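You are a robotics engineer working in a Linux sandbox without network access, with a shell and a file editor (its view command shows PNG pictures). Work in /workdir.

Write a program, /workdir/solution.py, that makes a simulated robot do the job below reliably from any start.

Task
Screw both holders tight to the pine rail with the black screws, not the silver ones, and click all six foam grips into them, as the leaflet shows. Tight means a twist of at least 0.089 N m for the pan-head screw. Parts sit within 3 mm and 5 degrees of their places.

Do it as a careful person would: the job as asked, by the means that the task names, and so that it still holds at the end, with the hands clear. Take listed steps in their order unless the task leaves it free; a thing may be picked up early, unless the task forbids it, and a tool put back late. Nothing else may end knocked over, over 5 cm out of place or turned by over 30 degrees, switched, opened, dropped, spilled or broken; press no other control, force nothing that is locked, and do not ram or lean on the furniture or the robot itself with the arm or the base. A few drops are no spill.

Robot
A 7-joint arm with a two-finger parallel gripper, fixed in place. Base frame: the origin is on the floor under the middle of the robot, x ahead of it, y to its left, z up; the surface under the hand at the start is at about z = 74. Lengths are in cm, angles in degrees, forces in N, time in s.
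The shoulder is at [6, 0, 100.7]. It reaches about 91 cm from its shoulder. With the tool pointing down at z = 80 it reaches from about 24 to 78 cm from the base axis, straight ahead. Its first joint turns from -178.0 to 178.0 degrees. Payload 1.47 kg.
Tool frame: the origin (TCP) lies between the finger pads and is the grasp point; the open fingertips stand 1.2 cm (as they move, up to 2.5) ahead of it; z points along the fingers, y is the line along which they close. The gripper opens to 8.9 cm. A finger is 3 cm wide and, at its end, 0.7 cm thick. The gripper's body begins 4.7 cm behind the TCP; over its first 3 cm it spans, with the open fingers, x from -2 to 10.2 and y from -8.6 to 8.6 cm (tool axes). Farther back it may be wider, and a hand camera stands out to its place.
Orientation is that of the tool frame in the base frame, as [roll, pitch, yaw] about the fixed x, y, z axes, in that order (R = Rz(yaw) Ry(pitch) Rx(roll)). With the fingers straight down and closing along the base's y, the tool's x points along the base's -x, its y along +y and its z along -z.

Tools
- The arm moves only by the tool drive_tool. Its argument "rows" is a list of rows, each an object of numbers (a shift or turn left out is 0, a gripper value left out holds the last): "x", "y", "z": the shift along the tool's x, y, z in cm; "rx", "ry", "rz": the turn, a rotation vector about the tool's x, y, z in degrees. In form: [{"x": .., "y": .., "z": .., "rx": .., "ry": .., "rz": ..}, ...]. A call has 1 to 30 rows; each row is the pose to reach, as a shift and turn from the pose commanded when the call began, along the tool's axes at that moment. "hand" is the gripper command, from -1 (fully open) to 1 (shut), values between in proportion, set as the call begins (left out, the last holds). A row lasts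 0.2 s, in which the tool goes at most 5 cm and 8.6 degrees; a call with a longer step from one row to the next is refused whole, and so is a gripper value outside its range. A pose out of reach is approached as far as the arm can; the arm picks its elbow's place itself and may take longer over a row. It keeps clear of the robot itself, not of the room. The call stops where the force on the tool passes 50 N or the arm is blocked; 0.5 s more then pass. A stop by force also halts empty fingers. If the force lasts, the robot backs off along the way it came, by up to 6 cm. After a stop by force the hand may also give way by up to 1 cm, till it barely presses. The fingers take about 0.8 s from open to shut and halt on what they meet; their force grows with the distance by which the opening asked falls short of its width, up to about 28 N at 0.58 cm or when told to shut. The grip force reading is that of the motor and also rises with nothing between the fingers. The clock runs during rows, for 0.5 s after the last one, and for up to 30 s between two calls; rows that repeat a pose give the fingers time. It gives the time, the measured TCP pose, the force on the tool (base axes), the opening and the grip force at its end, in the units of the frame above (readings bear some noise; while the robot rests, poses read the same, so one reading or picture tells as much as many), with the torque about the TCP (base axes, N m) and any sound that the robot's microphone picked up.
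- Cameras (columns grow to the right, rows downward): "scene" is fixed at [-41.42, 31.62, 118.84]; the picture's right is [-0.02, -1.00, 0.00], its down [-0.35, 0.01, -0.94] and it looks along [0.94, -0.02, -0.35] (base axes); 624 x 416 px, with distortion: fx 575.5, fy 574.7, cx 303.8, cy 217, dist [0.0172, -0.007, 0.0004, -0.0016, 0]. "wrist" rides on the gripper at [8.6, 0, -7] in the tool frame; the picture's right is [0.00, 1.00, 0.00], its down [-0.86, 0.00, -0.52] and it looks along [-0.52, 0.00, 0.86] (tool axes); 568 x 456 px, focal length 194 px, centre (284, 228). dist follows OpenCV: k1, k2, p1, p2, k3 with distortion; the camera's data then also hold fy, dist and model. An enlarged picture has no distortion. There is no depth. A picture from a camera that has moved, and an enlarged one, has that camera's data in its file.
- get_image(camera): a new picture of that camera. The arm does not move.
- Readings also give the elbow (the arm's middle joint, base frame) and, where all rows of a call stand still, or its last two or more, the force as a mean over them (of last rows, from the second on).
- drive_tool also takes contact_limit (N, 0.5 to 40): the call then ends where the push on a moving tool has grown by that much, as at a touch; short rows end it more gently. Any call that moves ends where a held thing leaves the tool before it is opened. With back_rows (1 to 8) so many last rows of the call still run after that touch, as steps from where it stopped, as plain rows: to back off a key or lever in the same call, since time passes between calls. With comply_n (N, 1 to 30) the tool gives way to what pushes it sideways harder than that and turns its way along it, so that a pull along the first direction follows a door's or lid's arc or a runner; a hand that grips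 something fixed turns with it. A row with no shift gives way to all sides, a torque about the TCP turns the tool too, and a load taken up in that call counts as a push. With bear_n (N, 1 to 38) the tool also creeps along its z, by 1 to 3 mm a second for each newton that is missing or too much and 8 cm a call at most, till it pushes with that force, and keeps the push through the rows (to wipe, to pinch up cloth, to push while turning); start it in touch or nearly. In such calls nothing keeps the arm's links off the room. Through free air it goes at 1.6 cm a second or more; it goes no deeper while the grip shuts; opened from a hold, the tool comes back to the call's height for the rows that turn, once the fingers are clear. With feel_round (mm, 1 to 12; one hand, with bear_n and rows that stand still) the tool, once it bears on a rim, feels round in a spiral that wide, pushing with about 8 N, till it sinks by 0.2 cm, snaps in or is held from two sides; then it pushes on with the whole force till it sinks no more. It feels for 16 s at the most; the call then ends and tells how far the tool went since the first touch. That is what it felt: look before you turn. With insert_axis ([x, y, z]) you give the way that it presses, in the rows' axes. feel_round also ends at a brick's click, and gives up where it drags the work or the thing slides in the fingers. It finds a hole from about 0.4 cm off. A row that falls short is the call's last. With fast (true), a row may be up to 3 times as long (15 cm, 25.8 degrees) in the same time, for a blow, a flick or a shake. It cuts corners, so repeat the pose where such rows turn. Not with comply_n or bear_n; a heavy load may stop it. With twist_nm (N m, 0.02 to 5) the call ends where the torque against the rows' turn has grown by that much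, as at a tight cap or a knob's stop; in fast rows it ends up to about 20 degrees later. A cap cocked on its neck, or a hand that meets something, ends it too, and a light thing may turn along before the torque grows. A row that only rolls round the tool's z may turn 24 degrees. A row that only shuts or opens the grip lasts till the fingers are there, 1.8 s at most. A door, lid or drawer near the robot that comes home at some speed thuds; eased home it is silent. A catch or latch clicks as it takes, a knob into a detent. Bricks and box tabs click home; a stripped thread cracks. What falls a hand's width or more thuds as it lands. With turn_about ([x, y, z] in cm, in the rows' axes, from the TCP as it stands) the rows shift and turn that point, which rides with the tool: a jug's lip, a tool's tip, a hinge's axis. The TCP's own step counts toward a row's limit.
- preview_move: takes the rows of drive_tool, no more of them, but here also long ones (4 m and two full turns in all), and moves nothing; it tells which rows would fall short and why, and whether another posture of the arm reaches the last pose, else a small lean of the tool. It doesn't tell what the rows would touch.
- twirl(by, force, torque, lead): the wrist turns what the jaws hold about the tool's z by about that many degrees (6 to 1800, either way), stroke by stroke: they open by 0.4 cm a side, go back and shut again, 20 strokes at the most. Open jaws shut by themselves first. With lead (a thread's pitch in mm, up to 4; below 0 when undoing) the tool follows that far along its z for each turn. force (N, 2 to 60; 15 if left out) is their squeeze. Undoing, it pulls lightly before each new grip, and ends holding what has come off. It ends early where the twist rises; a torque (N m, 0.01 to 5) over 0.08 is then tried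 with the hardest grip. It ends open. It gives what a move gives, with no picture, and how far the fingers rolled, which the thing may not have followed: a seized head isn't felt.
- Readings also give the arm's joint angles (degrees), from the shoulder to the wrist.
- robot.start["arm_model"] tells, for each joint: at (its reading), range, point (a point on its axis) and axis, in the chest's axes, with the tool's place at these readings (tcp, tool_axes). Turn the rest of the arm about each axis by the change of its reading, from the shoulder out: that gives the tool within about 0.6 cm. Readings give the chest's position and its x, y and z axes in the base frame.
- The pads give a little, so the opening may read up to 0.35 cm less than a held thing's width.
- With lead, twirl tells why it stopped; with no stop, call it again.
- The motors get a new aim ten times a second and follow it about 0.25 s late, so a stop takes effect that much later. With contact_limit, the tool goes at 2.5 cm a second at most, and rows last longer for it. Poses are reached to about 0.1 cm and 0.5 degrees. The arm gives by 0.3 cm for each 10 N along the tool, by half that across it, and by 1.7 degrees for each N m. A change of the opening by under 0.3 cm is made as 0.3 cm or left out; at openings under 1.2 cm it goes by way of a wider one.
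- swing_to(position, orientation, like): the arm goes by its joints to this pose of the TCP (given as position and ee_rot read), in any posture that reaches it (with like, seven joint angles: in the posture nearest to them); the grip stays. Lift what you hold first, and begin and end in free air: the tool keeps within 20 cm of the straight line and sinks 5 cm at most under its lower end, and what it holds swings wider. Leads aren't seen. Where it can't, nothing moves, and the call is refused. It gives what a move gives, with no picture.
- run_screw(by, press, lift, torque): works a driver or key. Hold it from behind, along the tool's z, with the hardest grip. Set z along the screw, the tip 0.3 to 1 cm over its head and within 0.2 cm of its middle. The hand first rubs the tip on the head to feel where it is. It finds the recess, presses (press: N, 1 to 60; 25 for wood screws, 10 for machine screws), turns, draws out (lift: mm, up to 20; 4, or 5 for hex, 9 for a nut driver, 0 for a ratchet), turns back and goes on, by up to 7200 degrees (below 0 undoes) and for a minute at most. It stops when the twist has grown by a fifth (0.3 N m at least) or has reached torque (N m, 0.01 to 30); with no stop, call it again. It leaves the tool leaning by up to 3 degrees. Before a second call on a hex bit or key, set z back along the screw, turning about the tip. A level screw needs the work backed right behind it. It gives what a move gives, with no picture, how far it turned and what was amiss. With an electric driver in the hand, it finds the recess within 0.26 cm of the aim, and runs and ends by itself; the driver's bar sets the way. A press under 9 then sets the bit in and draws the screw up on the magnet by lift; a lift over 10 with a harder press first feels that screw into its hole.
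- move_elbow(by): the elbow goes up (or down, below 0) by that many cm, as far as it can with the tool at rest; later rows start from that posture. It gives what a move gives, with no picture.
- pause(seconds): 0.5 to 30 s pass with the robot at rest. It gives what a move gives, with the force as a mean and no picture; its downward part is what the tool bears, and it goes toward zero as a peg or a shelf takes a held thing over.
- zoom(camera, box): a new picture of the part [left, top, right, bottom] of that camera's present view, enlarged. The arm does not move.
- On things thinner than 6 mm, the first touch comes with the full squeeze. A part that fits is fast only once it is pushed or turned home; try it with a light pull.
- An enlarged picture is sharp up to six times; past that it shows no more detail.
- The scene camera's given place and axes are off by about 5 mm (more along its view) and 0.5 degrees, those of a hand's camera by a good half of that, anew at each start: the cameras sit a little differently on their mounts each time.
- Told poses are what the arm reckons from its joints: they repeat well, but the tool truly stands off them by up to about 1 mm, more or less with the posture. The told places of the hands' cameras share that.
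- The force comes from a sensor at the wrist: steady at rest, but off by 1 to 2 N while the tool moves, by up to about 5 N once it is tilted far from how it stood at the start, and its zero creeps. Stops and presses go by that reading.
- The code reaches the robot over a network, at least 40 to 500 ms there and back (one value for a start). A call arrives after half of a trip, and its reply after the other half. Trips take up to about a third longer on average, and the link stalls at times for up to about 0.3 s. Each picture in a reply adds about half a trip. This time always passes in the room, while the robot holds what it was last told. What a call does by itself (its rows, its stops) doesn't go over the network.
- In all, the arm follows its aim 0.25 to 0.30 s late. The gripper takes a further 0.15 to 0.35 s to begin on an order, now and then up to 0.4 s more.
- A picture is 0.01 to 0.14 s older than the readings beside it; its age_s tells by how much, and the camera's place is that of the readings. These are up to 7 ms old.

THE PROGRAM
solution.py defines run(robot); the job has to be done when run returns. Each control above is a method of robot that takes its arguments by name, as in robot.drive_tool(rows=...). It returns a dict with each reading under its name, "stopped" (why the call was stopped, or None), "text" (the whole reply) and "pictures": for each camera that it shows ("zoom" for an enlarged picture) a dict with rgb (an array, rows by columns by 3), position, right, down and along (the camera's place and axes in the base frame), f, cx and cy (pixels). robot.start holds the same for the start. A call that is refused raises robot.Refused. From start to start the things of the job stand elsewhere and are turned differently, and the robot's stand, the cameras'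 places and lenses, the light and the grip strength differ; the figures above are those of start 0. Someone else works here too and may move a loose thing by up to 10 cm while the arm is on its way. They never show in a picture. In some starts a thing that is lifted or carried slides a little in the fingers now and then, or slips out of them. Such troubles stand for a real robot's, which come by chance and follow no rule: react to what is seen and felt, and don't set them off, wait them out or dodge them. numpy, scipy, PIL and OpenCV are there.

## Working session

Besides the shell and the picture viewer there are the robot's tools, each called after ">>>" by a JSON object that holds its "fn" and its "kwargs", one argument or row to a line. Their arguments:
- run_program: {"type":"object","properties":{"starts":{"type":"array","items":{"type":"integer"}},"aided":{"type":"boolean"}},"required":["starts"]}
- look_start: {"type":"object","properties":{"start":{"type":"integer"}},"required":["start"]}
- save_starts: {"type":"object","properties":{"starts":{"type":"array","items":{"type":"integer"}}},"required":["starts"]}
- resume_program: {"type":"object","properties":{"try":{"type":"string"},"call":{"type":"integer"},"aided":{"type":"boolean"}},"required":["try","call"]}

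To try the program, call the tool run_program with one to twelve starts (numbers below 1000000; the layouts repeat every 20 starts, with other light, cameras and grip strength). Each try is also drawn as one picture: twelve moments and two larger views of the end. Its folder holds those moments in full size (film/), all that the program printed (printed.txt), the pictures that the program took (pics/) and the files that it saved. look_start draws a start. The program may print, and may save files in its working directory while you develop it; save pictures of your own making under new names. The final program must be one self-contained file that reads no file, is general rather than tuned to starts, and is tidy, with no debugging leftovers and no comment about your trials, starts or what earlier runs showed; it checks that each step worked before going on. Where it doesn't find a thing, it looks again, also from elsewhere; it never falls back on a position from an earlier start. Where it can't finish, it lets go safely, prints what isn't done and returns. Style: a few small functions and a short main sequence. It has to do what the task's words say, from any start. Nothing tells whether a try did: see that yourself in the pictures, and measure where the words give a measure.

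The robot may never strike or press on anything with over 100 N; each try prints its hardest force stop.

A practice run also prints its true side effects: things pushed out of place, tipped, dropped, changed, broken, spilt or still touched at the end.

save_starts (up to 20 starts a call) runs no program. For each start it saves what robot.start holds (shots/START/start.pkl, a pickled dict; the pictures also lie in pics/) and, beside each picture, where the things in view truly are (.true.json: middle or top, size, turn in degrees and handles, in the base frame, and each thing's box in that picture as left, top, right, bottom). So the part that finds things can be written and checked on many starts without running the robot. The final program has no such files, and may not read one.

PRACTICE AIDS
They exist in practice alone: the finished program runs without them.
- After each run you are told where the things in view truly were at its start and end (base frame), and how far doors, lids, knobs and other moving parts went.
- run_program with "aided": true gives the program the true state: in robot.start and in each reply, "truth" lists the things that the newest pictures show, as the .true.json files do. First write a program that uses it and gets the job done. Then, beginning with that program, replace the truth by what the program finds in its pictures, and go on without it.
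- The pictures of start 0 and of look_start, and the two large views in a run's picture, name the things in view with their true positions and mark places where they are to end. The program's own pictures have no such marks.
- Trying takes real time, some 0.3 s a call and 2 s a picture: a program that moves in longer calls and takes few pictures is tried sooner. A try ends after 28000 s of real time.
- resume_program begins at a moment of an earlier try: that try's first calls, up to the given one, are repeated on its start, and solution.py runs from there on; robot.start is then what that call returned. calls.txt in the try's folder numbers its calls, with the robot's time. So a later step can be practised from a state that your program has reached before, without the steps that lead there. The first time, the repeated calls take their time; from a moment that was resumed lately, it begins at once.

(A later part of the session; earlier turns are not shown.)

>>> {"fn": "run_program", "kwargs": {
  "starts": [100,101,102,103,104,105,106,108,112,115]
}}

```text
start 100: the program ran to its end; ended at 1509 s after 851 calls; force stops 0; side effects: none; picture: runs/075_start100/film.png
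truly, at the start (base frame, cm): three-slot holder middle [35.6, 22.0, 77.0], turned -33.0 degrees; three-slot holder middle [53.5, 1.1, 77.0], turned -88.0 degrees; foam grip middle [34.1, 44.5, 75.3], turned 52.0 degrees; foam grip middle [30.5, 54.1, 75.3], turned -176.0 degrees; foam grip middle [20.9, 54.9, 75.3], turned 51.0 degrees; foam grip middle [57.0, 49.4, 75.3], turned -62.0 degrees; foam grip middle [48.2, 50.4, 75.3], turned 104.0 degrees; foam grip middle [37.4, 50.3, 75.3], turned 106.0 degrees; pan-head screw middle [72.2, -6.0, 74.3], turned 178.0 degrees; rack top rail middle [59.6, 21.0, 75.9], turned -45.0 degrees
truly, at the end (base frame, cm): three-slot holder middle [51.3, 29.1, 80.5], turned -45.0 degrees; three-slot holder middle [67.6, 12.9, 80.5], turned -45.0 degrees; foam grip middle [55.0, 25.5, 81.2], turned -45.0 degrees; foam grip middle [67.6, 12.9, 81.2], turned 135.0 degrees; foam grip middle [71.3, 9.2, 81.2], turned 135.0 degrees; foam grip middle [51.3, 29.1, 81.2], turned -45.0 degrees; foam grip middle [47.7, 32.8, 81.2], turned 135.0 degrees; foam grip middle [63.9, 16.5, 81.2], turned 136.0 degrees; pan-head screw middle [61.0, 19.4, 77.4], turned 14.0 degrees; pan-head screw middle [57.9, 22.6, 77.4], turned -89.0 degrees; rack top rail middle [59.5, 21.0, 75.9], turned -45.0 degrees; screw block middle [72.7, -13.3, 75.1], turned -45.0 degrees; leaflet middle [81.9, 37.1, 87.3], turned -36.0 degrees; electric cross screwdriver middle [88.8, -6.0, 89.9], turned -16.0 degrees; boxed screw middle [23.3, 34.3, 74.7], turned -147.0 degrees; boxed screw middle [21.4, 32.4, 74.7], turned 85.0 degrees
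truly, parts that move: way bar (green end pushed in: it drives in; red: o slides from -5 (shut) to 5 (open) mm: 5 at the start, 5 to 5 on the way, 5 at the end; electric cross screwdriver shaft turns from 0 (shut) to 360 (open) degrees: 0 at the start, -8914.6 to 0 on the way, -8914.6 at the end

start 101: the program ran to its end; ended at 1500 s after 869 calls; force stops 0; side effects: none; picture: runs/075_start101/film.png
truly, at the start (base frame, cm): three-slot holder middle [26.2, 31.8, 77.0], turned -53.0 degrees; three-slot holder middle [39.4, 31.9, 77.0], turned 129.0 degrees; foam grip middle [11.0, 62.4, 75.3], turned 130.0 degrees; foam grip middle [31.0, 66.1, 75.3], turned 146.0 degrees; foam grip middle [51.7, 49.0, 75.3], turned 110.0 degrees; foam grip middle [37.4, 60.7, 75.3], turned -138.0 degrees; foam grip middle [25.5, 71.4, 75.3], turned -171.0 degrees; foam grip middle [23.8, 61.9, 75.3], turned 165.0 degrees; pan-head screw middle [54.4, 7.6, 74.4], turned -102.0 degrees; pan-head screw middle [53.5, 17.7, 74.3], turned -113.0 degrees; pan-head screw middle [56.3, 1.8, 74.3], turned -150.0 degrees; boxed screw middle [14.3, 46.5, 74.7], turned 85.0 degrees; boxed screw middle [16.2, 48.4, 74.7], turned -147.0 degrees; screw carton middle [13.6, 48.6, 74.8], turned -41.0 degrees; boxed screw middle [11.4, 49.1, 74.7], turned -102.0 degrees; boxed screw middle [13.1, 50.8, 74.7], turned -88.0 degrees
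truly, at the end (base frame, cm): three-slot holder middle [60.7, 26.9, 80.5], turned -45.0 degrees; three-slot holder middle [44.4, 43.1, 80.5], turned 135.0 degrees; foam grip middle [64.3, 23.2, 81.2], turned 135.0 degrees; foam grip middle [48.1, 39.4, 81.2], turned -45.0 degrees; foam grip middle [40.7, 46.8, 81.2], turned 135.0 degrees; foam grip middle [44.4, 43.1, 81.2], turned -44.0 degrees; foam grip middle [60.7, 26.9, 81.2], turned -45.0 degrees; foam grip middle [57.0, 30.5, 81.2], turned -45.0 degrees; pan-head screw middle [54.1, 33.4, 77.4], turned 127.0 degrees; pan-head screw middle [51.0, 36.6, 77.4], turned 88.0 degrees; rack top rail middle [52.5, 35.0, 75.9], turned -45.0 degrees; leaflet middle [68.9, 52.8, 87.3], turned -44.0 degrees; electric cross screwdriver middle [82.5, 22.7, 89.9], turned -11.0 degrees; way bar (green end pushed in: it drives in; red: o middle [82.5, 22.2, 84.8], slid to 0.5 (shut -0.5, open 0.5); screw block middle [65.6, 0.8, 75.1], turned -45.0 degrees; boxed screw middle [16.2, 48.4, 74.7], turned -147.0 degrees
truly, parts that move: way bar (green end pushed in: it drives in; red: o slides from -5 (shut) to 5 (open) mm: 5 at the start, 5 to 5 on the way, 5 at the end; electric cross screwdriver shaft turns from 0 (shut) to 360 (open) degrees: 0 at the start, -9000.3 to 0 on the way, -9000.3 at the end
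Trouble: a screw has been moved.

start 102: the program ran to its end; ended at 4336 s after 2206 calls; force stops 0; side effects: none; picture: runs/075_start102/film.png
truly, at the start (base frame, cm): three-slot holder middle [19.1, 37.3, 77.0], turned -141.0 degrees; three-slot holder middle [54.2, -6.0, 77.0], turned 148.0 degrees; foam grip middle [36.4, 57.6, 75.3], turned 141.0 degrees; foam grip middle [14.8, 73.1, 75.3], turned -152.0 degrees; foam grip middle [21.0, 55.1, 75.3], turned -117.0 degrees; foam grip middle [28.9, 58.7, 75.3], turned 142.0 degrees; foam grip middle [5.3, 52.5, 75.3], turned 41.0 degrees; foam grip middle [12.4, 61.5, 75.3], turned 0.0 degrees; pan-head screw middle [78.2, -5.1, 74.3], turned -161.0 degrees; pan-head screw middle [52.8, 10.9, 74.3], turned -112.0 degrees; pan-head screw middle [69.8, 9.5, 74.3], turned -173.0 degrees; pan-head screw middle [72.0, 5.4, 74.4], turned 115.0 degrees; rack top rail middle [49.0, 31.6, 75.9], turned -45.0 degrees; boxed screw middle [12.7, 44.9, 74.7], turned -147.0 degrees; boxed screw middle [10.8, 43.0, 74.7], turned 85.0 degrees; screw carton middle [10.1, 45.0, 74.8], turned -41.0 degrees
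truly, at the end (base frame, cm): three-slot holder middle [40.7, 39.8, 80.5], turned 135.0 degrees; three-slot holder middle [57.0, 23.5, 80.5], turned 135.0 degrees; foam grip middle [36.4, 57.6, 75.3], turned 141.0 degrees; foam grip middle [21.0, 55.1, 75.3], turned -117.0 degrees; foam grip middle [28.9, 58.7, 75.3], turned 142.0 degrees; foam grip middle [5.3, 52.5, 75.3], turned 41.0 degrees; foam grip middle [12.4, 61.5, 75.3], turned 0.0 degrees; pan-head screw middle [62.9, 17.0, 78.3], turned 146.0 degrees; pan-head screw middle [47.3, 33.2, 77.4], turned -77.0 degrees; pan-head screw middle [50.5, 30.1, 77.4], turned 118.0 degrees; rack top rail middle [48.9, 31.6, 75.9], turned -45.0 degrees; electric cross screwdriver middle [79.3, 11.9, 89.9], turned -22.0 degrees; screw block middle [62.1, -2.7, 75.1], turned -45.0 degrees; leaflet middle [68.4, 51.2, 87.3], turned -50.0 degrees; way bar (green end pushed in: it drives in; red: o middle [79.2, 11.3, 84.8], slid to 0.5 (shut -0.5, open 0.5); boxed screw middle [12.7, 44.9, 74.7], turned -147.0 degrees
truly, parts that move: way bar (green end pushed in: it drives in; red: o slides from -5 (shut) to 5 (open) mm: 5 at the start, 5 to 5 on the way, 5 at the end; electric cross screwdriver shaft turns from 0 (shut) to 360 (open) degrees: 0 at the start, -8627.6 to 0 on the way, -8627.6 at the end
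Trouble: a screw is not tight.
Trouble: a screw is not tight.
Trouble: a screw is not tight.
Trouble: a screw is not tight.
Trouble: a screw is not tight.
Trouble: a screw is not tight.
Trouble: a screw is not tight.
Trouble: a screw is not tight.
Trouble: a screw is not tight.
Trouble: a screw is not tight.
Trouble: a screw is not tight.
Trouble: a screw is not tight.
Not done: drive screw 1 9.3
Not done: put driver back
Not done: drop foam 0 -5.2
Not done: click foam 0 -5.2
Not done: drop foam 0 0.0
Not done: click foam 0 0.0
Not done: drop foam 0 5.2
Not done: click foam 0 5.2
Not done: drop foam 1 -5.2
Not done: click foam 1 -5.2
Not done: drop foam 1 0.0
Not done: click foam 1 0.0
Not done: drop foam 1 5.2
Not done: click foam 1 5.2

start 103: the program ran to its end; ended at 909 s after 651 calls; force stops 0; side effects: none; picture: runs/075_start103/film.png
truly, at the start (base frame, cm): three-slot holder middle [25.5, 46.1, 77.0], turned -40.0 degrees; three-slot holder middle [40.5, 24.8, 77.0], turned -50.0 degrees; foam grip middle [21.5, 63.9, 75.3], turned -144.0 degrees; foam grip middle [14.2, 68.7, 75.3], turned 173.0 degrees; foam grip middle [45.9, 63.1, 75.3], turned 40.0 degrees; foam grip middle [44.4, 70.5, 75.3], turned -167.0 degrees; foam grip middle [18.2, 42.0, 75.3], turned -41.0 degrees; foam grip middle [25.1, 36.4, 75.3], turned 52.0 degrees; pan-head screw middle [61.1, -3.5, 74.3], turned -72.0 degrees; pan-head screw middle [33.9, 20.3, 74.3], turned -174.0 degrees; electric cross screwdriver middle [74.4, 23.0, 89.9], turned -19.0 degrees; screw block middle [58.5, 7.9, 75.1], turned -45.0 degrees; way bar (green end pushed in: it drives in; red: o middle [74.2, 22.5, 84.8], slid to 0.5 (shut -0.5, open 0.5); rack top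 rail middle [45.5, 42.2, 75.9], turned -45.0 degrees; electric cross screwdriver shaft middle [74.4, 23.0, 79.5], turned to 0.0 degrees (shut 0.0, open 360.0); tool block middle [74.4, 23.1, 77.5], turned -19.0 degrees
truly, at the end (base frame, cm): three-slot holder middle [37.2, 50.3, 80.5], turned -45.0 degrees; three-slot holder middle [53.5, 34.0, 80.5], turned -45.0 degrees; foam grip middle [21.5, 63.9, 75.3], turned -144.0 degrees; foam grip middle [14.2, 68.7, 75.3], turned 173.0 degrees; foam grip middle [45.9, 63.1, 75.3], turned 40.0 degrees; foam grip middle [44.4, 70.5, 75.3], turned -167.0 degrees; foam grip middle [18.2, 42.0, 75.3], turned -41.0 degrees; foam grip middle [25.1, 36.4, 75.3], turned 52.0 degrees; pan-head screw middle [38.7, 30.2, 74.3], turned 0.0 degrees; pan-head screw middle [38.4, 29.3, 74.3], turned 173.0 degrees; pan-head screw middle [30.7, 56.9, 78.5], turned 153.0 degrees; rack top rail middle [45.4, 42.2, 75.9], turned -45.0 degrees; screw block middle [58.5, 7.9, 75.1], turned -45.0 degrees; leaflet middle [70.2, 52.4, 87.3], turned -44.0 degrees; boxed screw middle [9.1, 55.5, 74.7], turned -147.0 degrees; boxed screw middle [7.2, 53.6, 74.7], turned 85.0 degrees
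truly, parts that move: way bar (green end pushed in: it drives in; red: o slides from -5 (shut) to 5 (open) mm: 5 at the start, 5 to 5 on the way, 5 at the end; electric cross screwdriver shaft turns from 0 (shut) to 360 (open) degrees: 0 at the start, 0 to 0 on the way, 0 at the end
Trouble: stopped in row 2: the held thing left the tool; the commanded pose is now the measured one.
Trouble: the holder is not in the fingers as it should be.
Trouble: the fingers met something beside a holder.
Trouble: the holder has shifted in the fingers.
Trouble: a screw has been moved.
Trouble: a screw is not where it was seen.
Trouble: the hand finds no free way.
Trouble: the hand finds no free way.
Trouble: the hand finds no free way.
Trouble: the hand finds no free way.
Trouble: the hand finds no free way.
Trouble: the hand finds no free way.
Trouble: the hand finds no free way.
Trouble: the hand finds no free way.
Trouble: the hand finds no free way.
Trouble: the hand finds no free way.
Trouble: the hand finds no free way.
Trouble: the hand finds no free way.
Trouble: the hand finds no free way.
Trouble: the hand finds no free way.
Trouble: the hand finds no free way.
Trouble: the hand finds no free way.
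Trouble: the hand finds no free way.
Trouble: the hand finds no free way.
Trouble: the hand finds no free way.
Trouble: the hand finds no free way.
Trouble: the hand finds no free way.
Trouble: the hand finds no free way.
Not done: start screw 1 -9.3
Not done: start screw 1 9.3
Not done: drive screw 0 -9.3
Not done: drive screw 0 9.3
Not done: drive screw 1 -9.3
Not done: drive screw 1 9.3
Not done: put driver back
Not done: drop foam 0 -5.2
Not done: click foam 0 -5.2
Not done: drop foam 0 0.0
Not done: click foam 0 0.0
Not done: drop foam 0 5.2
Not done: click foam 0 5.2
Not done: drop foam 1 -5.2
Not done: click foam 1 -5.2
Not done: drop foam 1 0.0
Not done: click foam 1 0.0
Not done: drop foam 1 5.2
Not done: click foam 1 5.2

start 104: the program ran to its end; ended at 1869 s after 1201 calls; force stops 0; side effects: none; picture: runs/075_start104/film.png
truly, at the start (base frame, cm): three-slot holder middle [45.2, 50.8, 77.0], turned -39.0 degrees; three-slot holder middle [56.0, 12.1, 77.0], turned 134.0 degrees; foam grip middle [13.8, 38.1, 75.3], turned 145.0 degrees; foam grip middle [15.1, 56.2, 75.3], turned 1.0 degrees; foam grip middle [21.0, 73.1, 75.3], turned -23.0 degrees; foam grip middle [35.8, 67.3, 75.3], turned 158.0 degrees; foam grip middle [3.4, 67.4, 75.3], turned 122.0 degrees; foam grip middle [16.1, 45.0, 75.3], turned -165.0 degrees; pan-head screw middle [43.9, 14.3, 74.3], turned 154.0 degrees; pan-head screw middle [40.0, 11.6, 74.3], turned -97.0 degrees; screw block middle [58.5, 0.8, 75.1], turned -45.0 degrees; electric cross screwdriver middle [78.4, 22.5, 89.9], turned -69.0 degrees; way bar (green end pushed in: it drives in; red: o middle [77.9, 22.3, 84.8], slid to 0.5 (shut -0.5, open 0.5); rack top rail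 middle [45.5, 35.1, 75.9], turned -45.0 degrees
truly, at the end (base frame, cm): three-slot holder middle [37.2, 43.2, 80.5], turned -45.0 degrees; three-slot holder middle [53.5, 27.0, 80.5], turned 135.0 degrees; foam grip middle [37.2, 43.2, 81.2], turned 135.0 degrees; foam grip middle [49.8, 30.7, 81.2], turned -45.0 degrees; foam grip middle [53.5, 27.0, 81.2], turned -41.0 degrees; foam grip middle [40.9, 39.5, 81.2], turned 135.0 degrees; foam grip middle [57.2, 23.3, 81.2], turned -45.0 degrees; foam grip middle [33.5, 46.9, 81.2], turned 135.0 degrees; pan-head screw middle [46.9, 33.6, 77.4], turned 103.0 degrees; pan-head screw middle [43.8, 36.7, 77.4], turned -123.0 degrees; pan-head screw middle [60.1, 20.4, 77.4], turned -77.0 degrees; rack top rail middle [45.3, 35.1, 75.9], turned -45.0 degrees; screw block middle [58.5, 0.8, 75.1], turned -45.0 degrees; electric cross screwdriver middle [78.3, 22.4, 89.9], turned -69.0 degrees; boxed screw middle [9.1, 48.4, 74.7], turned -147.0 degrees; leaflet middle [64.5, 56.6, 87.3], turned -41.0 degrees
truly, parts that move: way bar (green end pushed in: it drives in; red: o slides from -5 (shut) to 5 (open) mm: 5 at the start, 5 to 5 on the way, 5 at the end; electric cross screwdriver shaft turns from 0 (shut) to 360 (open) degrees: 0 at the start, -8984.5 to 0 on the way, -8984.5 at the end
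Trouble: a holder has been moved.
Trouble: stopped in row 9: the held thing left the tool; the commanded pose is now the measured one.
Trouble: stopped in row 9: the held thing left the tool; the commanded pose is now the measured one.
Trouble: a foam grip has not clicked.
Trouble: a foam grip has not clicked.
Trouble: a foam grip has not clicked.
Trouble: a foam grip has not clicked.
Trouble: a foam grip has not clicked.

start 105: the program ran to its end; ended at 1802 s after 910 calls; force stops 0; side effects: none; picture: runs/075_start105/film.png
truly, at the start (base frame, cm): three-slot holder middle [41.6, 19.2, 77.0], turned -61.0 degrees; three-slot holder middle [53.1, -6.0, 77.0], turned -49.0 degrees; foam grip middle [22.1, 34.9, 75.3], turned 131.0 degrees; foam grip middle [54.6, 41.8, 75.3], turned -14.0 degrees; foam grip middle [29.0, 28.2, 75.3], turned 82.0 degrees; foam grip middle [28.6, 56.9, 75.3], turned 78.0 degrees; foam grip middle [30.5, 18.0, 75.3], turned -76.0 degrees; foam grip middle [27.4, 72.6, 75.3], turned -164.0 degrees; pan-head screw middle [58.6, 3.4, 74.3], turned -112.0 degrees; pan-head screw middle [68.0, -21.2, 74.3], turned 134.0 degrees; pan-head screw middle [35.6, 13.7, 74.3], turned -151.0 degrees; boxed screw middle [16.2, 41.4, 74.7], turned -147.0 degrees; boxed screw middle [14.3, 39.4, 74.7], turned 85.0 degrees; screw carton middle [13.6, 41.5, 74.8], turned -41.0 degrees; boxed screw middle [13.1, 43.7, 74.7], turned -88.0 degrees; boxed screw middle [11.4, 42.0, 74.7], turned -102.0 degrees
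truly, at the end (base frame, cm): three-slot holder middle [44.3, 36.2, 80.5], turned -45.0 degrees; three-slot holder middle [60.5, 20.0, 80.5], turned -45.0 degrees; foam grip middle [56.9, 23.7, 81.2], turned 135.0 degrees; foam grip middle [40.6, 39.9, 81.2], turned 135.0 degrees; foam grip middle [44.3, 36.2, 81.2], turned 135.0 degrees; foam grip middle [60.5, 20.0, 81.2], turned -45.0 degrees; foam grip middle [48.0, 32.5, 81.2], turned 136.0 degrees; foam grip middle [64.2, 16.3, 81.2], turned 135.0 degrees; pan-head screw middle [54.0, 26.5, 77.4], turned 151.0 degrees; pan-head screw middle [50.9, 29.6, 77.4], turned -120.0 degrees; rack top rail middle [52.4, 28.1, 75.9], turned -45.0 degrees; electric cross screwdriver middle [81.5, 8.9, 89.9], turned -45.0 degrees; way bar (green end pushed in: it drives in; red: o middle [81.2, 8.7, 84.8], slid to 0.5 (shut -0.5, open 0.5); screw block middle [65.6, -6.2, 75.1], turned -45.0 degrees; leaflet middle [71.4, 49.1, 87.3], turned -53.0 degrees; boxed screw middle [16.2, 41.4, 74.7], turned -147.0 degrees
truly, parts that move: way bar (green end pushed in: it drives in; red: o slides from -5 (shut) to 5 (open) mm: 5 at the start, 5 to 5 on the way, 5 at the end; electric cross screwdriver shaft turns from 0 (shut) to 360 (open) degrees: 0 at the start, -8976.1 to 0 on the way, -8976.1 at the end
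Trouble: stopped in row 3: the held thing left the tool; the commanded pose is now the measured one.
Trouble: stopped in row 2: the held thing left the tool; the commanded pose is now the measured one.

start 106: the program ran to its end; ended at 1698 s after 870 calls; force stops 0; side effects: none; picture: runs/075_start106/film.png
truly, at the start (base frame, cm): three-slot holder middle [27.6, 30.6, 77.0], turned -43.0 degrees; three-slot holder middle [48.3, 11.6, 77.0], turned -43.0 degrees; foam grip middle [24.7, 71.6, 75.3], turned -5.0 degrees; foam grip middle [29.8, 53.8, 75.3], turned -174.0 degrees; foam grip middle [19.0, 50.4, 75.3], turned -108.0 degrees; foam grip middle [58.3, 63.3, 75.3], turned -128.0 degrees; foam grip middle [5.4, 46.3, 75.3], turned -19.0 degrees; foam grip middle [39.9, 27.2, 75.3], turned -47.0 degrees; pan-head screw middle [35.7, 10.6, 74.3], turned -31.0 degrees; pan-head screw middle [42.3, 5.8, 74.3], turned 113.0 degrees; pan-head screw middle [56.1, -1.5, 74.3], turned 146.0 degrees; boxed screw middle [16.2, 41.4, 74.7], turned -147.0 degrees; boxed screw middle [14.3, 39.4, 74.7], turned 85.0 degrees; boxed screw middle [13.1, 43.7, 74.7], turned -88.0 degrees; boxed screw middle [11.4, 42.0, 74.7], turned -102.0 degrees; screw carton middle [13.6, 41.5, 74.8], turned -41.0 degrees
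truly, at the end (base frame, cm): three-slot holder middle [44.2, 36.2, 80.5], turned -45.0 degrees; three-slot holder middle [60.6, 19.9, 80.5], turned -45.0 degrees; foam grip middle [64.2, 16.3, 81.2], turned 135.0 degrees; foam grip middle [44.2, 36.2, 81.2], turned -45.0 degrees; foam grip middle [56.9, 23.6, 81.2], turned -45.0 degrees; foam grip middle [47.9, 32.6, 81.2], turned -46.0 degrees; foam grip middle [60.6, 19.9, 81.2], turned -45.0 degrees; foam grip middle [40.6, 39.9, 81.2], turned 136.0 degrees; pan-head screw middle [54.0, 26.5, 77.4], turned 127.0 degrees; pan-head screw middle [50.9, 29.6, 77.4], turned -94.0 degrees; rack top rail middle [52.4, 28.1, 75.9], turned -45.0 degrees; electric cross screwdriver middle [77.5, 2.0, 89.9], turned -48.0 degrees; way bar (green end pushed in: it drives in; red: o middle [77.2, 1.8, 84.8], slid to 0.5 (shut -0.5, open 0.5); leaflet middle [75.5, 41.6, 87.3], turned -48.0 degrees; screw block middle [65.6, -6.2, 75.1], turned -45.0 degrees; electric cross screwdriver shaft middle [77.5, 2.2, 79.5], turned to -8993.3 degrees (shut 0.0, open 360.0)
truly, parts that move: way bar (green end pushed in: it drives in; red: o slides from -5 (shut) to 5 (open) mm: 5 at the start, 5 to 5 on the way, 5 at the end; electric cross screwdriver shaft turns from 0 (shut) to 360 (open) degrees: 0 at the start, -8993.3 to 0 on the way, -8993.3 at the end

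start 108: the program ran to its end; ended at 2013 s after 989 calls; force stops 0; side effects: none; picture: runs/075_start108/film.png
truly, at the start (base frame, cm): three-slot holder middle [41.2, 12.7, 77.0], turned 91.0 degrees; three-slot holder middle [43.6, -21.0, 77.0], turned -96.0 degrees; foam grip middle [56.5, 29.7, 75.3], turned 43.0 degrees; foam grip middle [47.0, 39.9, 75.3], turned -109.0 degrees; foam grip middle [55.4, 36.4, 75.3], turned -12.0 degrees; foam grip middle [64.8, 38.7, 75.3], turned -175.0 degrees; foam grip middle [68.2, 29.0, 75.3], turned -33.0 degrees; foam grip middle [66.7, -6.1, 75.3], turned 9.0 degrees; pan-head screw middle [46.4, -45.2, 74.3], turned -167.0 degrees; pan-head screw middle [49.1, -20.4, 74.3], turned 156.0 degrees; pan-head screw middle [48.4, -38.6, 74.3], turned -156.0 degrees; rack top rail middle [57.0, -7.3, 75.9], turned -90.0 degrees; boxed screw middle [40.7, 27.8, 74.7], turned 168.0 degrees; boxed screw middle [38.0, 27.8, 74.7], turned 40.0 degrees; screw carton middle [39.0, 29.7, 74.8], turned -86.0 degrees; boxed screw middle [40.2, 31.7, 74.7], turned -133.0 degrees
truly, at the end (base frame, cm): three-slot holder middle [56.9, 4.1, 80.5], turned 90.0 degrees; three-slot holder middle [56.9, -18.8, 80.5], turned -90.0 degrees; foam grip middle [56.9, 4.1, 81.2], turned -90.0 degrees; foam grip middle [56.9, -24.0, 81.2], turned 90.0 degrees; foam grip middle [56.9, -13.6, 81.2], turned -89.0 degrees; foam grip middle [56.9, -18.8, 81.2], turned -89.0 degrees; foam grip middle [56.9, -1.1, 81.2], turned 90.0 degrees; foam grip middle [56.8, 9.3, 81.2], turned 90.0 degrees; pan-head screw middle [56.9, -5.1, 77.4], turned 103.0 degrees; pan-head screw middle [56.9, -9.5, 77.4], turned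 58.0 degrees; rack top rail middle [56.9, -7.3, 75.9], turned -90.0 degrees; electric cross screwdriver middle [57.6, -42.7, 89.9], turned -66.0 degrees; screw block middle [42.0, -40.8, 75.1], turned -90.0 degrees; leaflet middle [84.0, -1.4, 87.3], turned -92.0 degrees; electric cross screwdriver shaft middle [57.7, -42.9, 79.5], turned to -9027.9 degrees (shut 0.0, open 360.0); boxed screw middle [40.7, 27.8, 74.7], turned 168.0 degrees
truly, parts that move: way bar (green end pushed in: it drives in; red: o slides from -5 (shut) to 5 (open) mm: 5 at the start, 5 to 5 on the way, 5 at the end; electric cross screwdriver shaft turns from 0 (shut) to 360 (open) degrees: 0 at the start, -9027.9 to 0 on the way, -9027.9 at the end
Trouble: the fingers met something beside a screw.
Trouble: the screw is not in the fingers as it should be.
Trouble: a foam grip is not where it was seen.

start 112: the program ran to its end; ended at 1842 s after 921 calls; force stops 0; side effects: none; picture: runs/075_start112/film.png
truly, at the start (base frame, cm): three-slot holder middle [33.5, 29.8, 77.0], turned 64.0 degrees; three-slot holder middle [43.5, 20.1, 77.0], turned -147.0 degrees; foam grip middle [17.5, 65.0, 75.3], turned -100.0 degrees; foam grip middle [18.6, 37.7, 75.3], turned -66.0 degrees; foam grip middle [27.5, 46.1, 75.3], turned -49.0 degrees; foam grip middle [45.1, 57.0, 75.3], turned 72.0 degrees; foam grip middle [16.6, 45.7, 75.3], turned -115.0 degrees; foam grip middle [20.3, 78.7, 75.3], turned -137.0 degrees; boxed screw middle [10.8, 50.0, 74.7], turned 85.0 degrees; boxed screw middle [12.7, 52.0, 74.7], turned -147.0 degrees; screw carton middle [10.1, 52.1, 74.8], turned -41.0 degrees; boxed screw middle [7.9, 52.6, 74.7], turned -102.0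 degrees; boxed screw middle [9.5, 54.3, 74.7], turned -88.0 degrees
truly, at the end (base frame, cm): three-slot holder middle [40.8, 46.8, 80.5], turned 135.0 degrees; three-slot holder middle [57.1, 30.6, 80.5], turned 135.0 degrees; foam grip middle [57.1, 30.6, 81.2], turned -46.0 degrees; foam grip middle [44.4, 43.1, 81.2], turned -46.0 degrees; foam grip middle [37.1, 50.4, 81.2], turned 135.0 degrees; foam grip middle [40.8, 46.8, 81.2], turned 134.0 degrees; foam grip middle [53.4, 34.3, 81.2], turned -45.0 degrees; foam grip middle [60.7, 26.9, 81.2], turned -45.0 degrees; pan-head screw middle [63.7, 24.0, 77.4], turned -143.0 degrees; pan-head screw middle [50.5, 37.2, 77.4], turned 99.0 degrees; pan-head screw middle [47.4, 40.3, 77.4], turned -119.0 degrees; rack top rail middle [48.9, 38.7, 75.9], turned -45.0 degrees; electric cross screwdriver middle [73.8, 13.0, 89.9], turned -54.0 degrees; way bar (green end pushed in: it drives in; red: o middle [73.5, 12.8, 84.8], slid to 0.5 (shut -0.5, open 0.5); screw block middle [62.1, 4.4, 75.1], turned -45.0 degrees; electric cross screwdriver shaft middle [74.0, 13.1, 79.5], turned to -8985.7 degrees (shut 0.0, open 360.0)
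truly, parts that move: way bar (green end pushed in: it drives in; red: o slides from -5 (shut) to 5 (open) mm: 5 at the start, 5 to 5 on the way, 5 at the end; electric cross screwdriver shaft turns from 0 (shut) to 360 (open) degrees: 0 at the start, -8985.7 to 0 on the way, -8985.7 at the end
Trouble: the hand finds no free way.
Trouble: stopped in row 7: the held thing left the tool; the commanded pose is now the measured one.

start 115: the program ran to its end; ended at 2715 s after 1856 calls; force stops 0; side effects: none; picture: runs/075_start115/film.png
truly, at the start (base frame, cm): three-slot holder middle [36.9, 33.7, 77.0], turned 117.0 degrees; three-slot holder middle [50.8, 13.6, 77.0], turned -53.0 degrees; foam grip middle [26.7, 53.8, 75.3], turned 101.0 degrees; foam grip middle [16.3, 50.0, 75.3], turned -160.0 degrees; foam grip middle [51.7, 59.7, 75.3], turned 142.0 degrees; foam grip middle [35.0, 21.7, 75.3], turned 151.0 degrees; foam grip middle [39.7, 56.5, 75.3], turned 87.0 degrees; foam grip middle [58.1, 45.9, 75.3], turned 72.0 degrees; pan-head screw middle [58.7, -1.6, 74.3], turned 117.0 degrees; pan-head screw middle [63.8, -9.6, 74.3], turned -124.0 degrees; boxed screw middle [18.5, 42.0, 74.7], turned -102.0 degrees; boxed screw middle [20.2, 43.7, 74.7], turned -88.0 degrees; screw carton middle [20.7, 41.5, 74.8], turned -41.0 degrees; boxed screw middle [21.4, 39.4, 74.7], turned 85.0 degrees; boxed screw middle [23.3, 41.4, 74.7], turned -147.0 degrees; folded teal t-shirt middle [2.5, 70.0, 77.1], turned -44.0 degrees
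truly, at the end (base frame, cm): three-slot holder middle [51.4, 36.1, 80.5], turned 135.0 degrees; three-slot holder middle [67.6, 19.9, 80.5], turned -45.0 degrees; foam grip middle [26.7, 53.8, 75.3], turned 101.0 degrees; foam grip middle [16.3, 50.0, 75.3], turned -160.0 degrees; foam grip middle [51.7, 59.7, 75.3], turned 142.0 degrees; foam grip middle [51.4, 36.1, 81.2], turned 135.0 degrees; foam grip middle [43.8, 24.1, 75.4], turned -135.0 degrees; foam grip middle [47.8, 39.8, 81.2], turned 135.0 degrees; pan-head screw middle [44.8, 42.7, 77.4], turned 23.0 degrees; pan-head screw middle [61.1, 26.4, 77.4], turned 127.0 degrees; pan-head screw middle [58.0, 29.6, 77.4], turned -87.0 degrees; rack top rail middle [59.6, 28.0, 75.9], turned -45.0 degrees; electric cross screwdriver middle [79.8, -0.7, 89.9], turned -31.0 degrees; way bar (green end pushed in: it drives in; red: o middle [79.6, -1.2, 84.8], slid to 0.5 (shut -0.5, open 0.5); electric cross screwdriver shaft middle [80.0, -0.9, 79.5], turned to -28366.8 degrees (shut 0.0, open 360.0); screw block middle [72.7, -6.2, 75.1], turned -45.0 degrees
truly, parts that move: way bar (green end pushed in: it drives in; red: o slides from -5 (shut) to 5 (open) mm: 5 at the start, 5 to 5 on the way, 5 at the end; electric cross screwdriver shaft turns from 0 (shut) to 360 (open) degrees: 0 at the start, -28366.8 to 0 on the way, -28366.8 at the end
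Trouble: a screw is not where it was seen.
Trouble: stopped in row 3: the held thing left the tool; the commanded pose is now the measured one.
Trouble: the foam grip does not sink into its place.
Trouble: the foam grip does not sink into its place.
Trouble: the foam grip does not sink into its place.
Trouble: the foam grip does not sink into its place.
Trouble: the foam grip does not sink into its place.
Trouble: the foam grip does not sink into its place.
Trouble: the foam grip does not sink into its place.
Trouble: the foam grip does not sink into its place.
Trouble: stopped in row 9: the held thing left the tool; the commanded pose is now the measured one.
Trouble: the foam grip does not sink into its place.
Trouble: the foam grip does not sink into its place.
Not done: drop foam 0 0.0
Not done: click foam 0 0.0
Not done: drop foam 0 5.2
Not done: click foam 0 5.2
Not done: drop foam 1 -5.2
Not done: click foam 1 -5.2
Not done: drop foam 1 0.0
Not done: click foam 1 0.0
Not done: drop foam 1 5.2
Not done: click foam 1 5.2
```

```bash
cd /workdir && wc -l src/*.py && cat src/g_bench.py src/h_handling.py
```

```text
  102 src/a_geometry.py
   73 src/b_shapes.py
  117 src/c_arm.py
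  199 src/d_vision.py
   58 src/e_space.py
  161 src/f_kinds.py
  183 src/g_bench.py
  141 src/h_handling.py
  354 src/i_job.py
 1388 total
# ---------------------------------------------------------------- the bench

ASKEW = (1, 1, 0.5, 15, 15, 15)


class Bench:
    """What is known of the workplace, and how the arm gets round it and looks at it."""

    def __init__(self, arm):
        self.arm, self.rail = arm, None
        self.leaflet = self.stand = self.arrival = None
        self.held = self.grasp = self.span = None
        self.loose, self.fitted, self.mistakes = [], [], []

    def things(self, without=None):
        things = [(RAIL + STATION, self.rail), (SHEET, self.rail @ NEXT_LEAFLET @ SHEET_LEAN)]
        things += [(UNSEEN, self.rail)] if self.stand is None else [(SHEET, self.leaflet), (TOOL_BLOCK, self.stand)]
        return things + [(part.shape, part.pose) for part in self.loose + self.fitted if part not in (self.held, without)]

    def space(self, width=None, without=None, load=True):
        things = self.things(without) + [(JIG + [BENCH_TOP], self.rail)]
        points = apply(inverse(self.grasp), cloud(self.held.shape)) if self.held and load else np.zeros((0, 3))
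        return Space(self.arm.chain, things, width or self.arm.width, points)

    def plan(self, space, goals):
        """The first of the goals that can be reached, its posture, and the routes there: direct, or else by way of HOME."""
        arm, home = self.arm, self.rail @ HOME
        for stops, goal in itertools.product(([], [home]), goals):
            poses = [arm.pose, *stops, goal]
            postures = [arm.joints] + [space.posture(pose) for pose in poses[1:]]
            if all(joints is not None for joints in postures):
                routes = [space.route(*leg) for leg in zip(poses, postures, poses[1:], postures[1:])]
                if all(routes):
                    return goal, postures[-1], routes
        raise Trouble('the hand finds no free way')

    def travel(self, *goals):
        """Go round all things to the first of the goals that is free, and return it."""
        arm, space = self.arm, self.space()
        arm.bend_elbow()
        goal, joints, routes = self.plan(space, goals)
        self.arrival, wary = None, {'contact_limit': 6} if self.held else {}
        for route in routes:
            for leg, options in ((route[:1], {}), (route[1:-1], {}), (route[-1:], wary)):
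                stopped = (len(leg) > 1 or norm(leg[0] - arm.pose) > 0.1) and arm.move(*leg, step=3.5, rest=1, **options)
                if stopped:
                    raise Trouble(stopped)
        if not self.held and abs(arm.joints - joints).max() > 12 and space.room(goal) > 2.5:
            arm.swing(goal, joints)
        DEBUG('travel', arm, goal, joints)
        self.arrival = goal
        return goal

    def back_out(self):
        """Leave a tight place: go up, and over to where the last journey ended."""
        arm = self.arm
        arrival = arm.pose if self.arrival is None else self.arrival
        height = max(arrival[2, 3] + 2, arm.pose[2, 3])
        arm.move(*(raised(pose, height - pose[2, 3]) for pose in (arm.pose, arrival)), step=1.5)
        self.arrival = arrival

    def find_rail(self):
        arm = self.arm
        shoulder, height = arm.chain.points[0] * (1, 1, 0), BENCH_HEIGHT + 38
        arm.move(raised(arm.pose, max(height - arm.pose[2, 3], 0)))
        for yaw in yaw_of(origin(arm.pose) - shoulder) + np.array([-10, -45, 25, -80, 60, -25]):
            pose = hand_at(shoulder + 45 * heading(yaw) + height * Z, yaw, 15)
            arm.swing(pose, arm.chain.posture(pose))
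            rail, match = find_jig(arm.look())
            if match > 0.45:
                arm.move(rail @ hand_at((0, -8, 35), 90, 15), rest=1)
                self.rail, match = find_jig(arm.look())
                if match > 0.45 and self.calibrate():
                    return
        raise Trouble('the rail is not in sight')

    def calibrate(self):
        """Find the camera's true mount and the rail's exact place, from its holes seen from several sides."""
        sights, space = [], self.space()
        for point, yaw, lean, numbers in SIGHTINGS:
            pose = self.rail @ hand_at(point, yaw, lean)
            if space.allows(pose):
                self.travel(pose)
                for hole in (HOLES[number] for number in numbers):
                    view = self.arm.look(apply(self.rail, hole), 2.5)
                    off, match = slide_outline(view, PILOT_HOLE, self.rail @ shift(hole), 1.6, 1)
                    sights += [(hole, view, view.pixels(apply(self.rail, hole) + off))] * int(match > 0.6)
                if len(sights) < 3:
                    return False

        def misses(values):
            rail = self.rail @ level(values[6:9], values[9])
            return np.concatenate([values[:6] * 0.02, values[8:9] * 0.5] + [
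                (View(view.picture, values[:6], view.tool, view.width).pixels(apply(rail, hole)) - pixel)
                * norm(apply(rail, hole) - view.eye) / view.f for hole, view, pixel in sights])

        best = least_squares(misses, np.zeros(10), loss='soft_l1', f_scale=0.02)
        DEBUG('calibrated', len(sights), best.x, abs(best.fun).max())
        if len(sights) < 9 or np.median(abs(best.fun)) > 0.04:
            return False
        self.arm.mount, self.rail = best.x[:6], self.rail @ level(best.x[6:9], best.x[9])
        return True

    def viewpoints(self, point, distance, yaws=()):
        """Tool poses that show a point well clear of the fingers, from as nearly above as may be."""
        bearing = yaw_of(point - self.arm.chain.points[0])
        return [hand_at(point, yaw, lean, (8.6 - 0.19 * far, 0, 0.98 * far - 7))
                for lean in (11, 22, 33, 44, 55) for far in (distance, distance + 6, distance + 14)
                for yaw in (*yaws, bearing, bearing - 35, bearing + 35)]

    def find(self, kind, views, known):
        """The likeliest things of a kind that are still to be fitted: on the bench or, if dropped, on the rail."""
        fixed = [(RAIL + STATION[:2] + JIG[kind is Screw:], self.rail), (SHEET, self.rail @ NEXT_LEAFLET @ SHEET_LEAN)]
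        seen = search(views, (self.rail @ shift((-3.5, 5.5, 0)), 54.5, 32.2), kind, known + fixed)
        if self.stand is not None:
            holes = [(SCREW_HEAD, self.rail @ shift(hole)) for hole in HOLES]
            seen += search(views, (raised(self.rail, RAIL_TOP), 24, 4.45), kind, known + holes)
        seen.sort(key=lambda found: 0.25 * sum(gap(found[0].pose, pose) < 1.5 for pose in self.mistakes) - found[1])
        DEBUG('scores', kind.name, np.array([score for _, score in seen[:kind.count + 2]]))
        return [part for part, _ in seen[:kind.count - sum(type(part) is kind for part in self.fitted)]]

    def survey(self, aside=0):
        """Look over the whole bench and list the loose things on it."""
        views, wide = [], []
        for x, y in [(x, -13) for x in (36, 17, -2, -22, -43)] + [(x, 12) for x in (-43, -22, -2, 17, 36)]:
            point = apply(self.rail, (x + aside, y + aside, 0))
            self.travel(*self.viewpoints(point, 41))
            views.append(self.arm.look(point, 21))
            wide += [self.arm.look(point, 60)] if x > 0 else []
        known, found = [(part.shape, part.pose) for part in self.fitted], {}
        for kind in (Leaflet, Driver, Holder, Foam, Screw):
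            found[kind] = self.find(kind, views + wide * (kind is Driver), known)
            known += [(kind.shape + TOOL_BLOCK * (kind is Driver), part.pose) for part in found[kind]]
        DEBUG('survey', self, found, views + wide)
        if self.stand is None:
            if not (found[Leaflet] and found[Driver]):
                raise Trouble('the leaflet or the screwdriver is not in sight')
            self.leaflet, self.stand = found[Leaflet][0].pose, found[Driver][0].pose
        self.loose = found[Driver] + found[Holder] + found[Foam] + found[Screw]

    def fit(self, part, views, guesses, slack, reach, least=0.4):
        """Bring a part's pose up to date from the views. Returns the share of its outline seen, or 0 if under `least`."""
        others = self.things(part)[2:] + [(RAIL, self.rail)] * int(part.pose[2, 3] < BENCH_HEIGHT + 3)
        if self.held not in (None, part):
            others.append((self.held.shape, self.arm.pose @ inverse(self.grasp)))
        pose, share = max((part.fit(views, guess, slack, reach, others) for guess in guesses), key=lambda fit: fit[1])
        DEBUG('fit', self, part, pose, share, views)
        if share < least:
            return 0
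        part.pose = pose
        return share

    def two_views(self, part):
        """Close views of a part from its two sides."""
        point, space, views, yaw = apply(part.pose, part.middle), self.space(), [], facing(self.arm.pose)
        yaw += wrap(part.yaw() - yaw, 180)
        poses = self.viewpoints(point, 17 + part.radius, (yaw, yaw + 180))
        pairs = ([pose @ shift(side * Y) for side in (-base, base)] for base in (10, 4) for pose in poses)
        for pose in next((pair for pair in pairs if all(space.allows(pose, 1, 2) for pose in pair)), []):
            self.travel(pose)
            views.append(self.arm.look(point, part.radius + 0.5))
        if not views:
            self.mistakes.append(part.pose)
            raise Trouble(f'there is no room to look at a {part.name}')
        return views

    def floor(self, part):
        """The height of the bench, the jig or the rail under a part."""
        point = apply(inverse(self.rail) @ part.pose, part.middle)
        tops = [piece[-1, 2] for piece in JIG + RAIL if (abs(point - piece.mean(0)) < np.ptp(piece, axis=0) / 2)[:2].all()]
        return self.rail[2, 3] + max(tops, default=0)

    def inspect(self, part):
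        """Look closely at a loose part. Returns whether it is seen to lie flat in the usual way, and which way round."""
        views, floor, reach = self.two_views(part), self.floor(part), min(0.2 * part.radius, 1.5)
        flat = self.fit(part, views, part.guesses(floor), part.loose, reach)
        askew = flat < 0.7 and self.fit(part, views, part.guesses(floor, part.tilts), ASKEW, reach, max(flat + 0.15, 0.45))
        if not (flat or askew) or not part.has_its_colour(views):
            self.mistakes.append(part.pose)
            raise Trouble(f'a {part.name} is not where it was seen')
        return part.orient(views) and not askew and abs(part.pose[2, 2] - part.rests[0][2, 2]) < 0.1


# ---------------------------------------------------------------- handling


def nearest(bench, kind, place):
    parts = [part for part in bench.loose if type(part) is kind]
    if not parts:
        raise Trouble(f'no loose {kind.name} is in sight')
    return min(parts, key=lambda part: gap(part.pose, place))


def lower(arm, goal, force=3.0, beyond=0.0):
    """Come straight down to a pose, gently. Returns how far above it the hand has stopped."""
    for height, step in ((0.5, 0.4), (-beyond, 0.08)):
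        if arm.pose[2, 3] > goal[2, 3] + height + 0.1 and arm.move(raised(goal, height), step=step, contact_limit=force):
            break
    return arm.pose[2, 3] - goal[2, 3]


def hovers(arm, space, part, pose):
    """Poses above a grasp from which nothing hides the part."""
    eye = apply(pose @ inverse(arm.camera.tool), arm.camera.eye)
    heights = part.hover + np.array([0, 2, 5, 9])
    return [raised(pose, height) for height in heights if space.in_sight(apply(part.pose, part.middle), eye + height * Z)]


def grip_part(arm, part, width):
    """Shut the fingers on a hard part, or squeeze a soft one a little. Returns the opening."""
    return arm.grip(width - part.squash if part.squash else 0)


def pick(bench, part, grasp, width, opening):
    """Take a part, the tool at `grasp` in the part's frame, after a last look from just above."""
    arm, planned = bench.arm, part.pose
    arm.grip(opening)
    bench.travel(*hovers(arm, bench.space(opening, part), part, planned @ grasp))
    if not bench.fit(part, [arm.look(apply(planned, part.middle), part.radius)], [planned], part.lying, 0.5, 0.22):
        raise Trouble(f'a {part.name} has been moved')
    arm.move(raised(part.pose @ grasp, part.hover - 0.3), step=1.5)
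    above = lower(arm, part.pose @ grasp, 2.5, 0.15 * isinstance(part, Screw))
    DEBUG('lowered', above)
    if above > 0.3:
        raise Trouble(f'the fingers met something beside a {part.name}')
    grip_part(arm, part, width)
    off = origin(inverse(part.pose @ grasp) @ arm.pose) * (1, 0, 1)
    bench.held, bench.grasp, bench.span = part, grasp @ shift(off), width
    check_grip(bench)
    arm.move(raised(arm.pose, 8 if isinstance(part, Driver) else 2), step=0.7)
    check_grip(bench)


def take(bench, part):
    """Take a part in the plainest way that has room and keeps it in sight."""
    arm, spaces = bench.arm, {}

    def cost(way):
        return way[0] + abs(wrap(facing(way[1]) - yaw_of(origin(way[1]) - arm.chain.points[0]))) / 150

    for spare, (_, pose, width, opening) in itertools.product((0, -0.2, -0.5), sorted(part.grasps(bench.floor(part)), key=cost)):
        space = spaces[opening] = spaces.get(opening) or bench.space(opening, part)
        if space.allows(pose, spare, 8) and hovers(arm, space, part, pose):
            DEBUG('take', part.name, _, spare, width, opening, axis(inverse(bench.rail) @ pose, Z))
            return pick(bench, part, inverse(part.pose) @ pose, width, opening)
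    raise Trouble(f'there is no room to take a {part.name}')


def check_grip(bench):
    if abs(bench.arm.width - bench.span) > 0.5 + bench.held.squash or bench.arm.squeeze < 1.5:
        raise Trouble(f'the {bench.held.name} is not in the fingers as it should be')


def look_in_hand(bench, least=0.4):
    """See how the held part sits in the fingers now."""
    arm, part = bench.arm, bench.held
    check_grip(bench)
    part.pose = arm.pose @ inverse(bench.grasp)
    view = arm.look(apply(part.pose, part.middle), part.radius)
    if not any(bench.fit(part, [view], [part.pose], part.gripped, reach, least) for reach in (0.6, 2)):
        raise Trouble(f'the {part.name} has shifted in the fingers')
    bench.grasp = inverse(part.pose) @ arm.pose


def carry(bench, places, offset):
    """Bring the held part to an offset (in the rail's axes) from the first of the places that has room; return that."""
    space = bench.space(bench.span + 0.6, load=False)
    places = [place for headroom in (15, 9, 3) for place in places if space.allows(place @ bench.grasp, -0.1, headroom)]
    goals = [shift(axis(bench.rail, offset)) @ place @ bench.grasp for place in places]
    goal = bench.travel(*goals)
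    return next(place for place, other in zip(places, goals) if other is goal)


def handy(bench, places):
    """The places, sorted by how little the wrist has to turn to bring the held part there."""
    def spin(place):
        joints = bench.arm.chain.posture(place @ bench.grasp)
        return 999 if joints is None else abs(joints - bench.arm.joints).max()
    return sorted(places, key=spin)


def release(bench, play=1.0):
    arm, part = bench.arm, bench.held
    part.pose = arm.pose @ inverse(bench.grasp)
    arm.grip(bench.span + play)
    bench.held = None
    arm.move(raised(arm.pose, part.hover + 1), step=1)


def lay_out(bench, near):
    """Lay the held part on a free spot before the rail, if possible so that its fitting grasp has room."""
    part, space = bench.held, bench.space(bench.span + 1)
    points = sorted(itertools.product(range(-28, 25, 4), (-14, -18, -11, -22), (0,)),
                    key=lambda point: norm(apply(bench.rail, point) - origin(near)) + 3 * abs(point[1] + 14))
    points = [point for point in points if norm(apply(bench.rail, point) - origin(part.pose)) > 2.5]
    rest = part.on_its_side if isinstance(part, Driver) else part.rests[0]
    spots = [bench.rail @ level(point, yaw) @ rest for point in points for yaw in (180, 0, 200, -20, 220, -40, 165, 15)]
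    if hasattr(part, 'fitting'):
        empty = bench.space(part.fitting[2], load=False)
        roomy = (spot for spot in spots if empty.allows(raised(spot @ part.fitting[0], 1.2), 1))
        spots = itertools.chain(roomy, spots, (spot @ turn(90 * X) for spot in spots))
    places = (spot @ quarter for spot in spots for quarter in SQUARE)
    free = (place for place in places if space.allows(raised(place @ bench.grasp, 1.5), 1))
    place = carry(bench, list(itertools.islice(free, 8)), 3 * Z)
    lower(bench.arm, place @ bench.grasp, 2.0, 0.1)
    release(bench)


def take_for_fitting(bench, kind, place):
    """Take a screw or a foam grip from behind; lay it out anew till the hand has room for that."""
    part = nearest(bench, kind, place)
    grasp, width, opening = part.fitting
    for _ in range(5):
        known = bench.inspect(part)
        x, y, _ = apply(inverse(bench.rail), origin(part.pose))
        space = bench.space(opening, part)
        for quarter in SQUARE if known and abs(x) < 30 and y < -8 else ():
            if space.allows(raised(part.pose @ quarter @ grasp, 0.5), 0.3):
                return pick(bench, part, quarter @ grasp, width, opening)
        take(bench, part)
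        lay_out(bench, place)
    raise Trouble(f'a {part.name} does not stay as it is laid')
```

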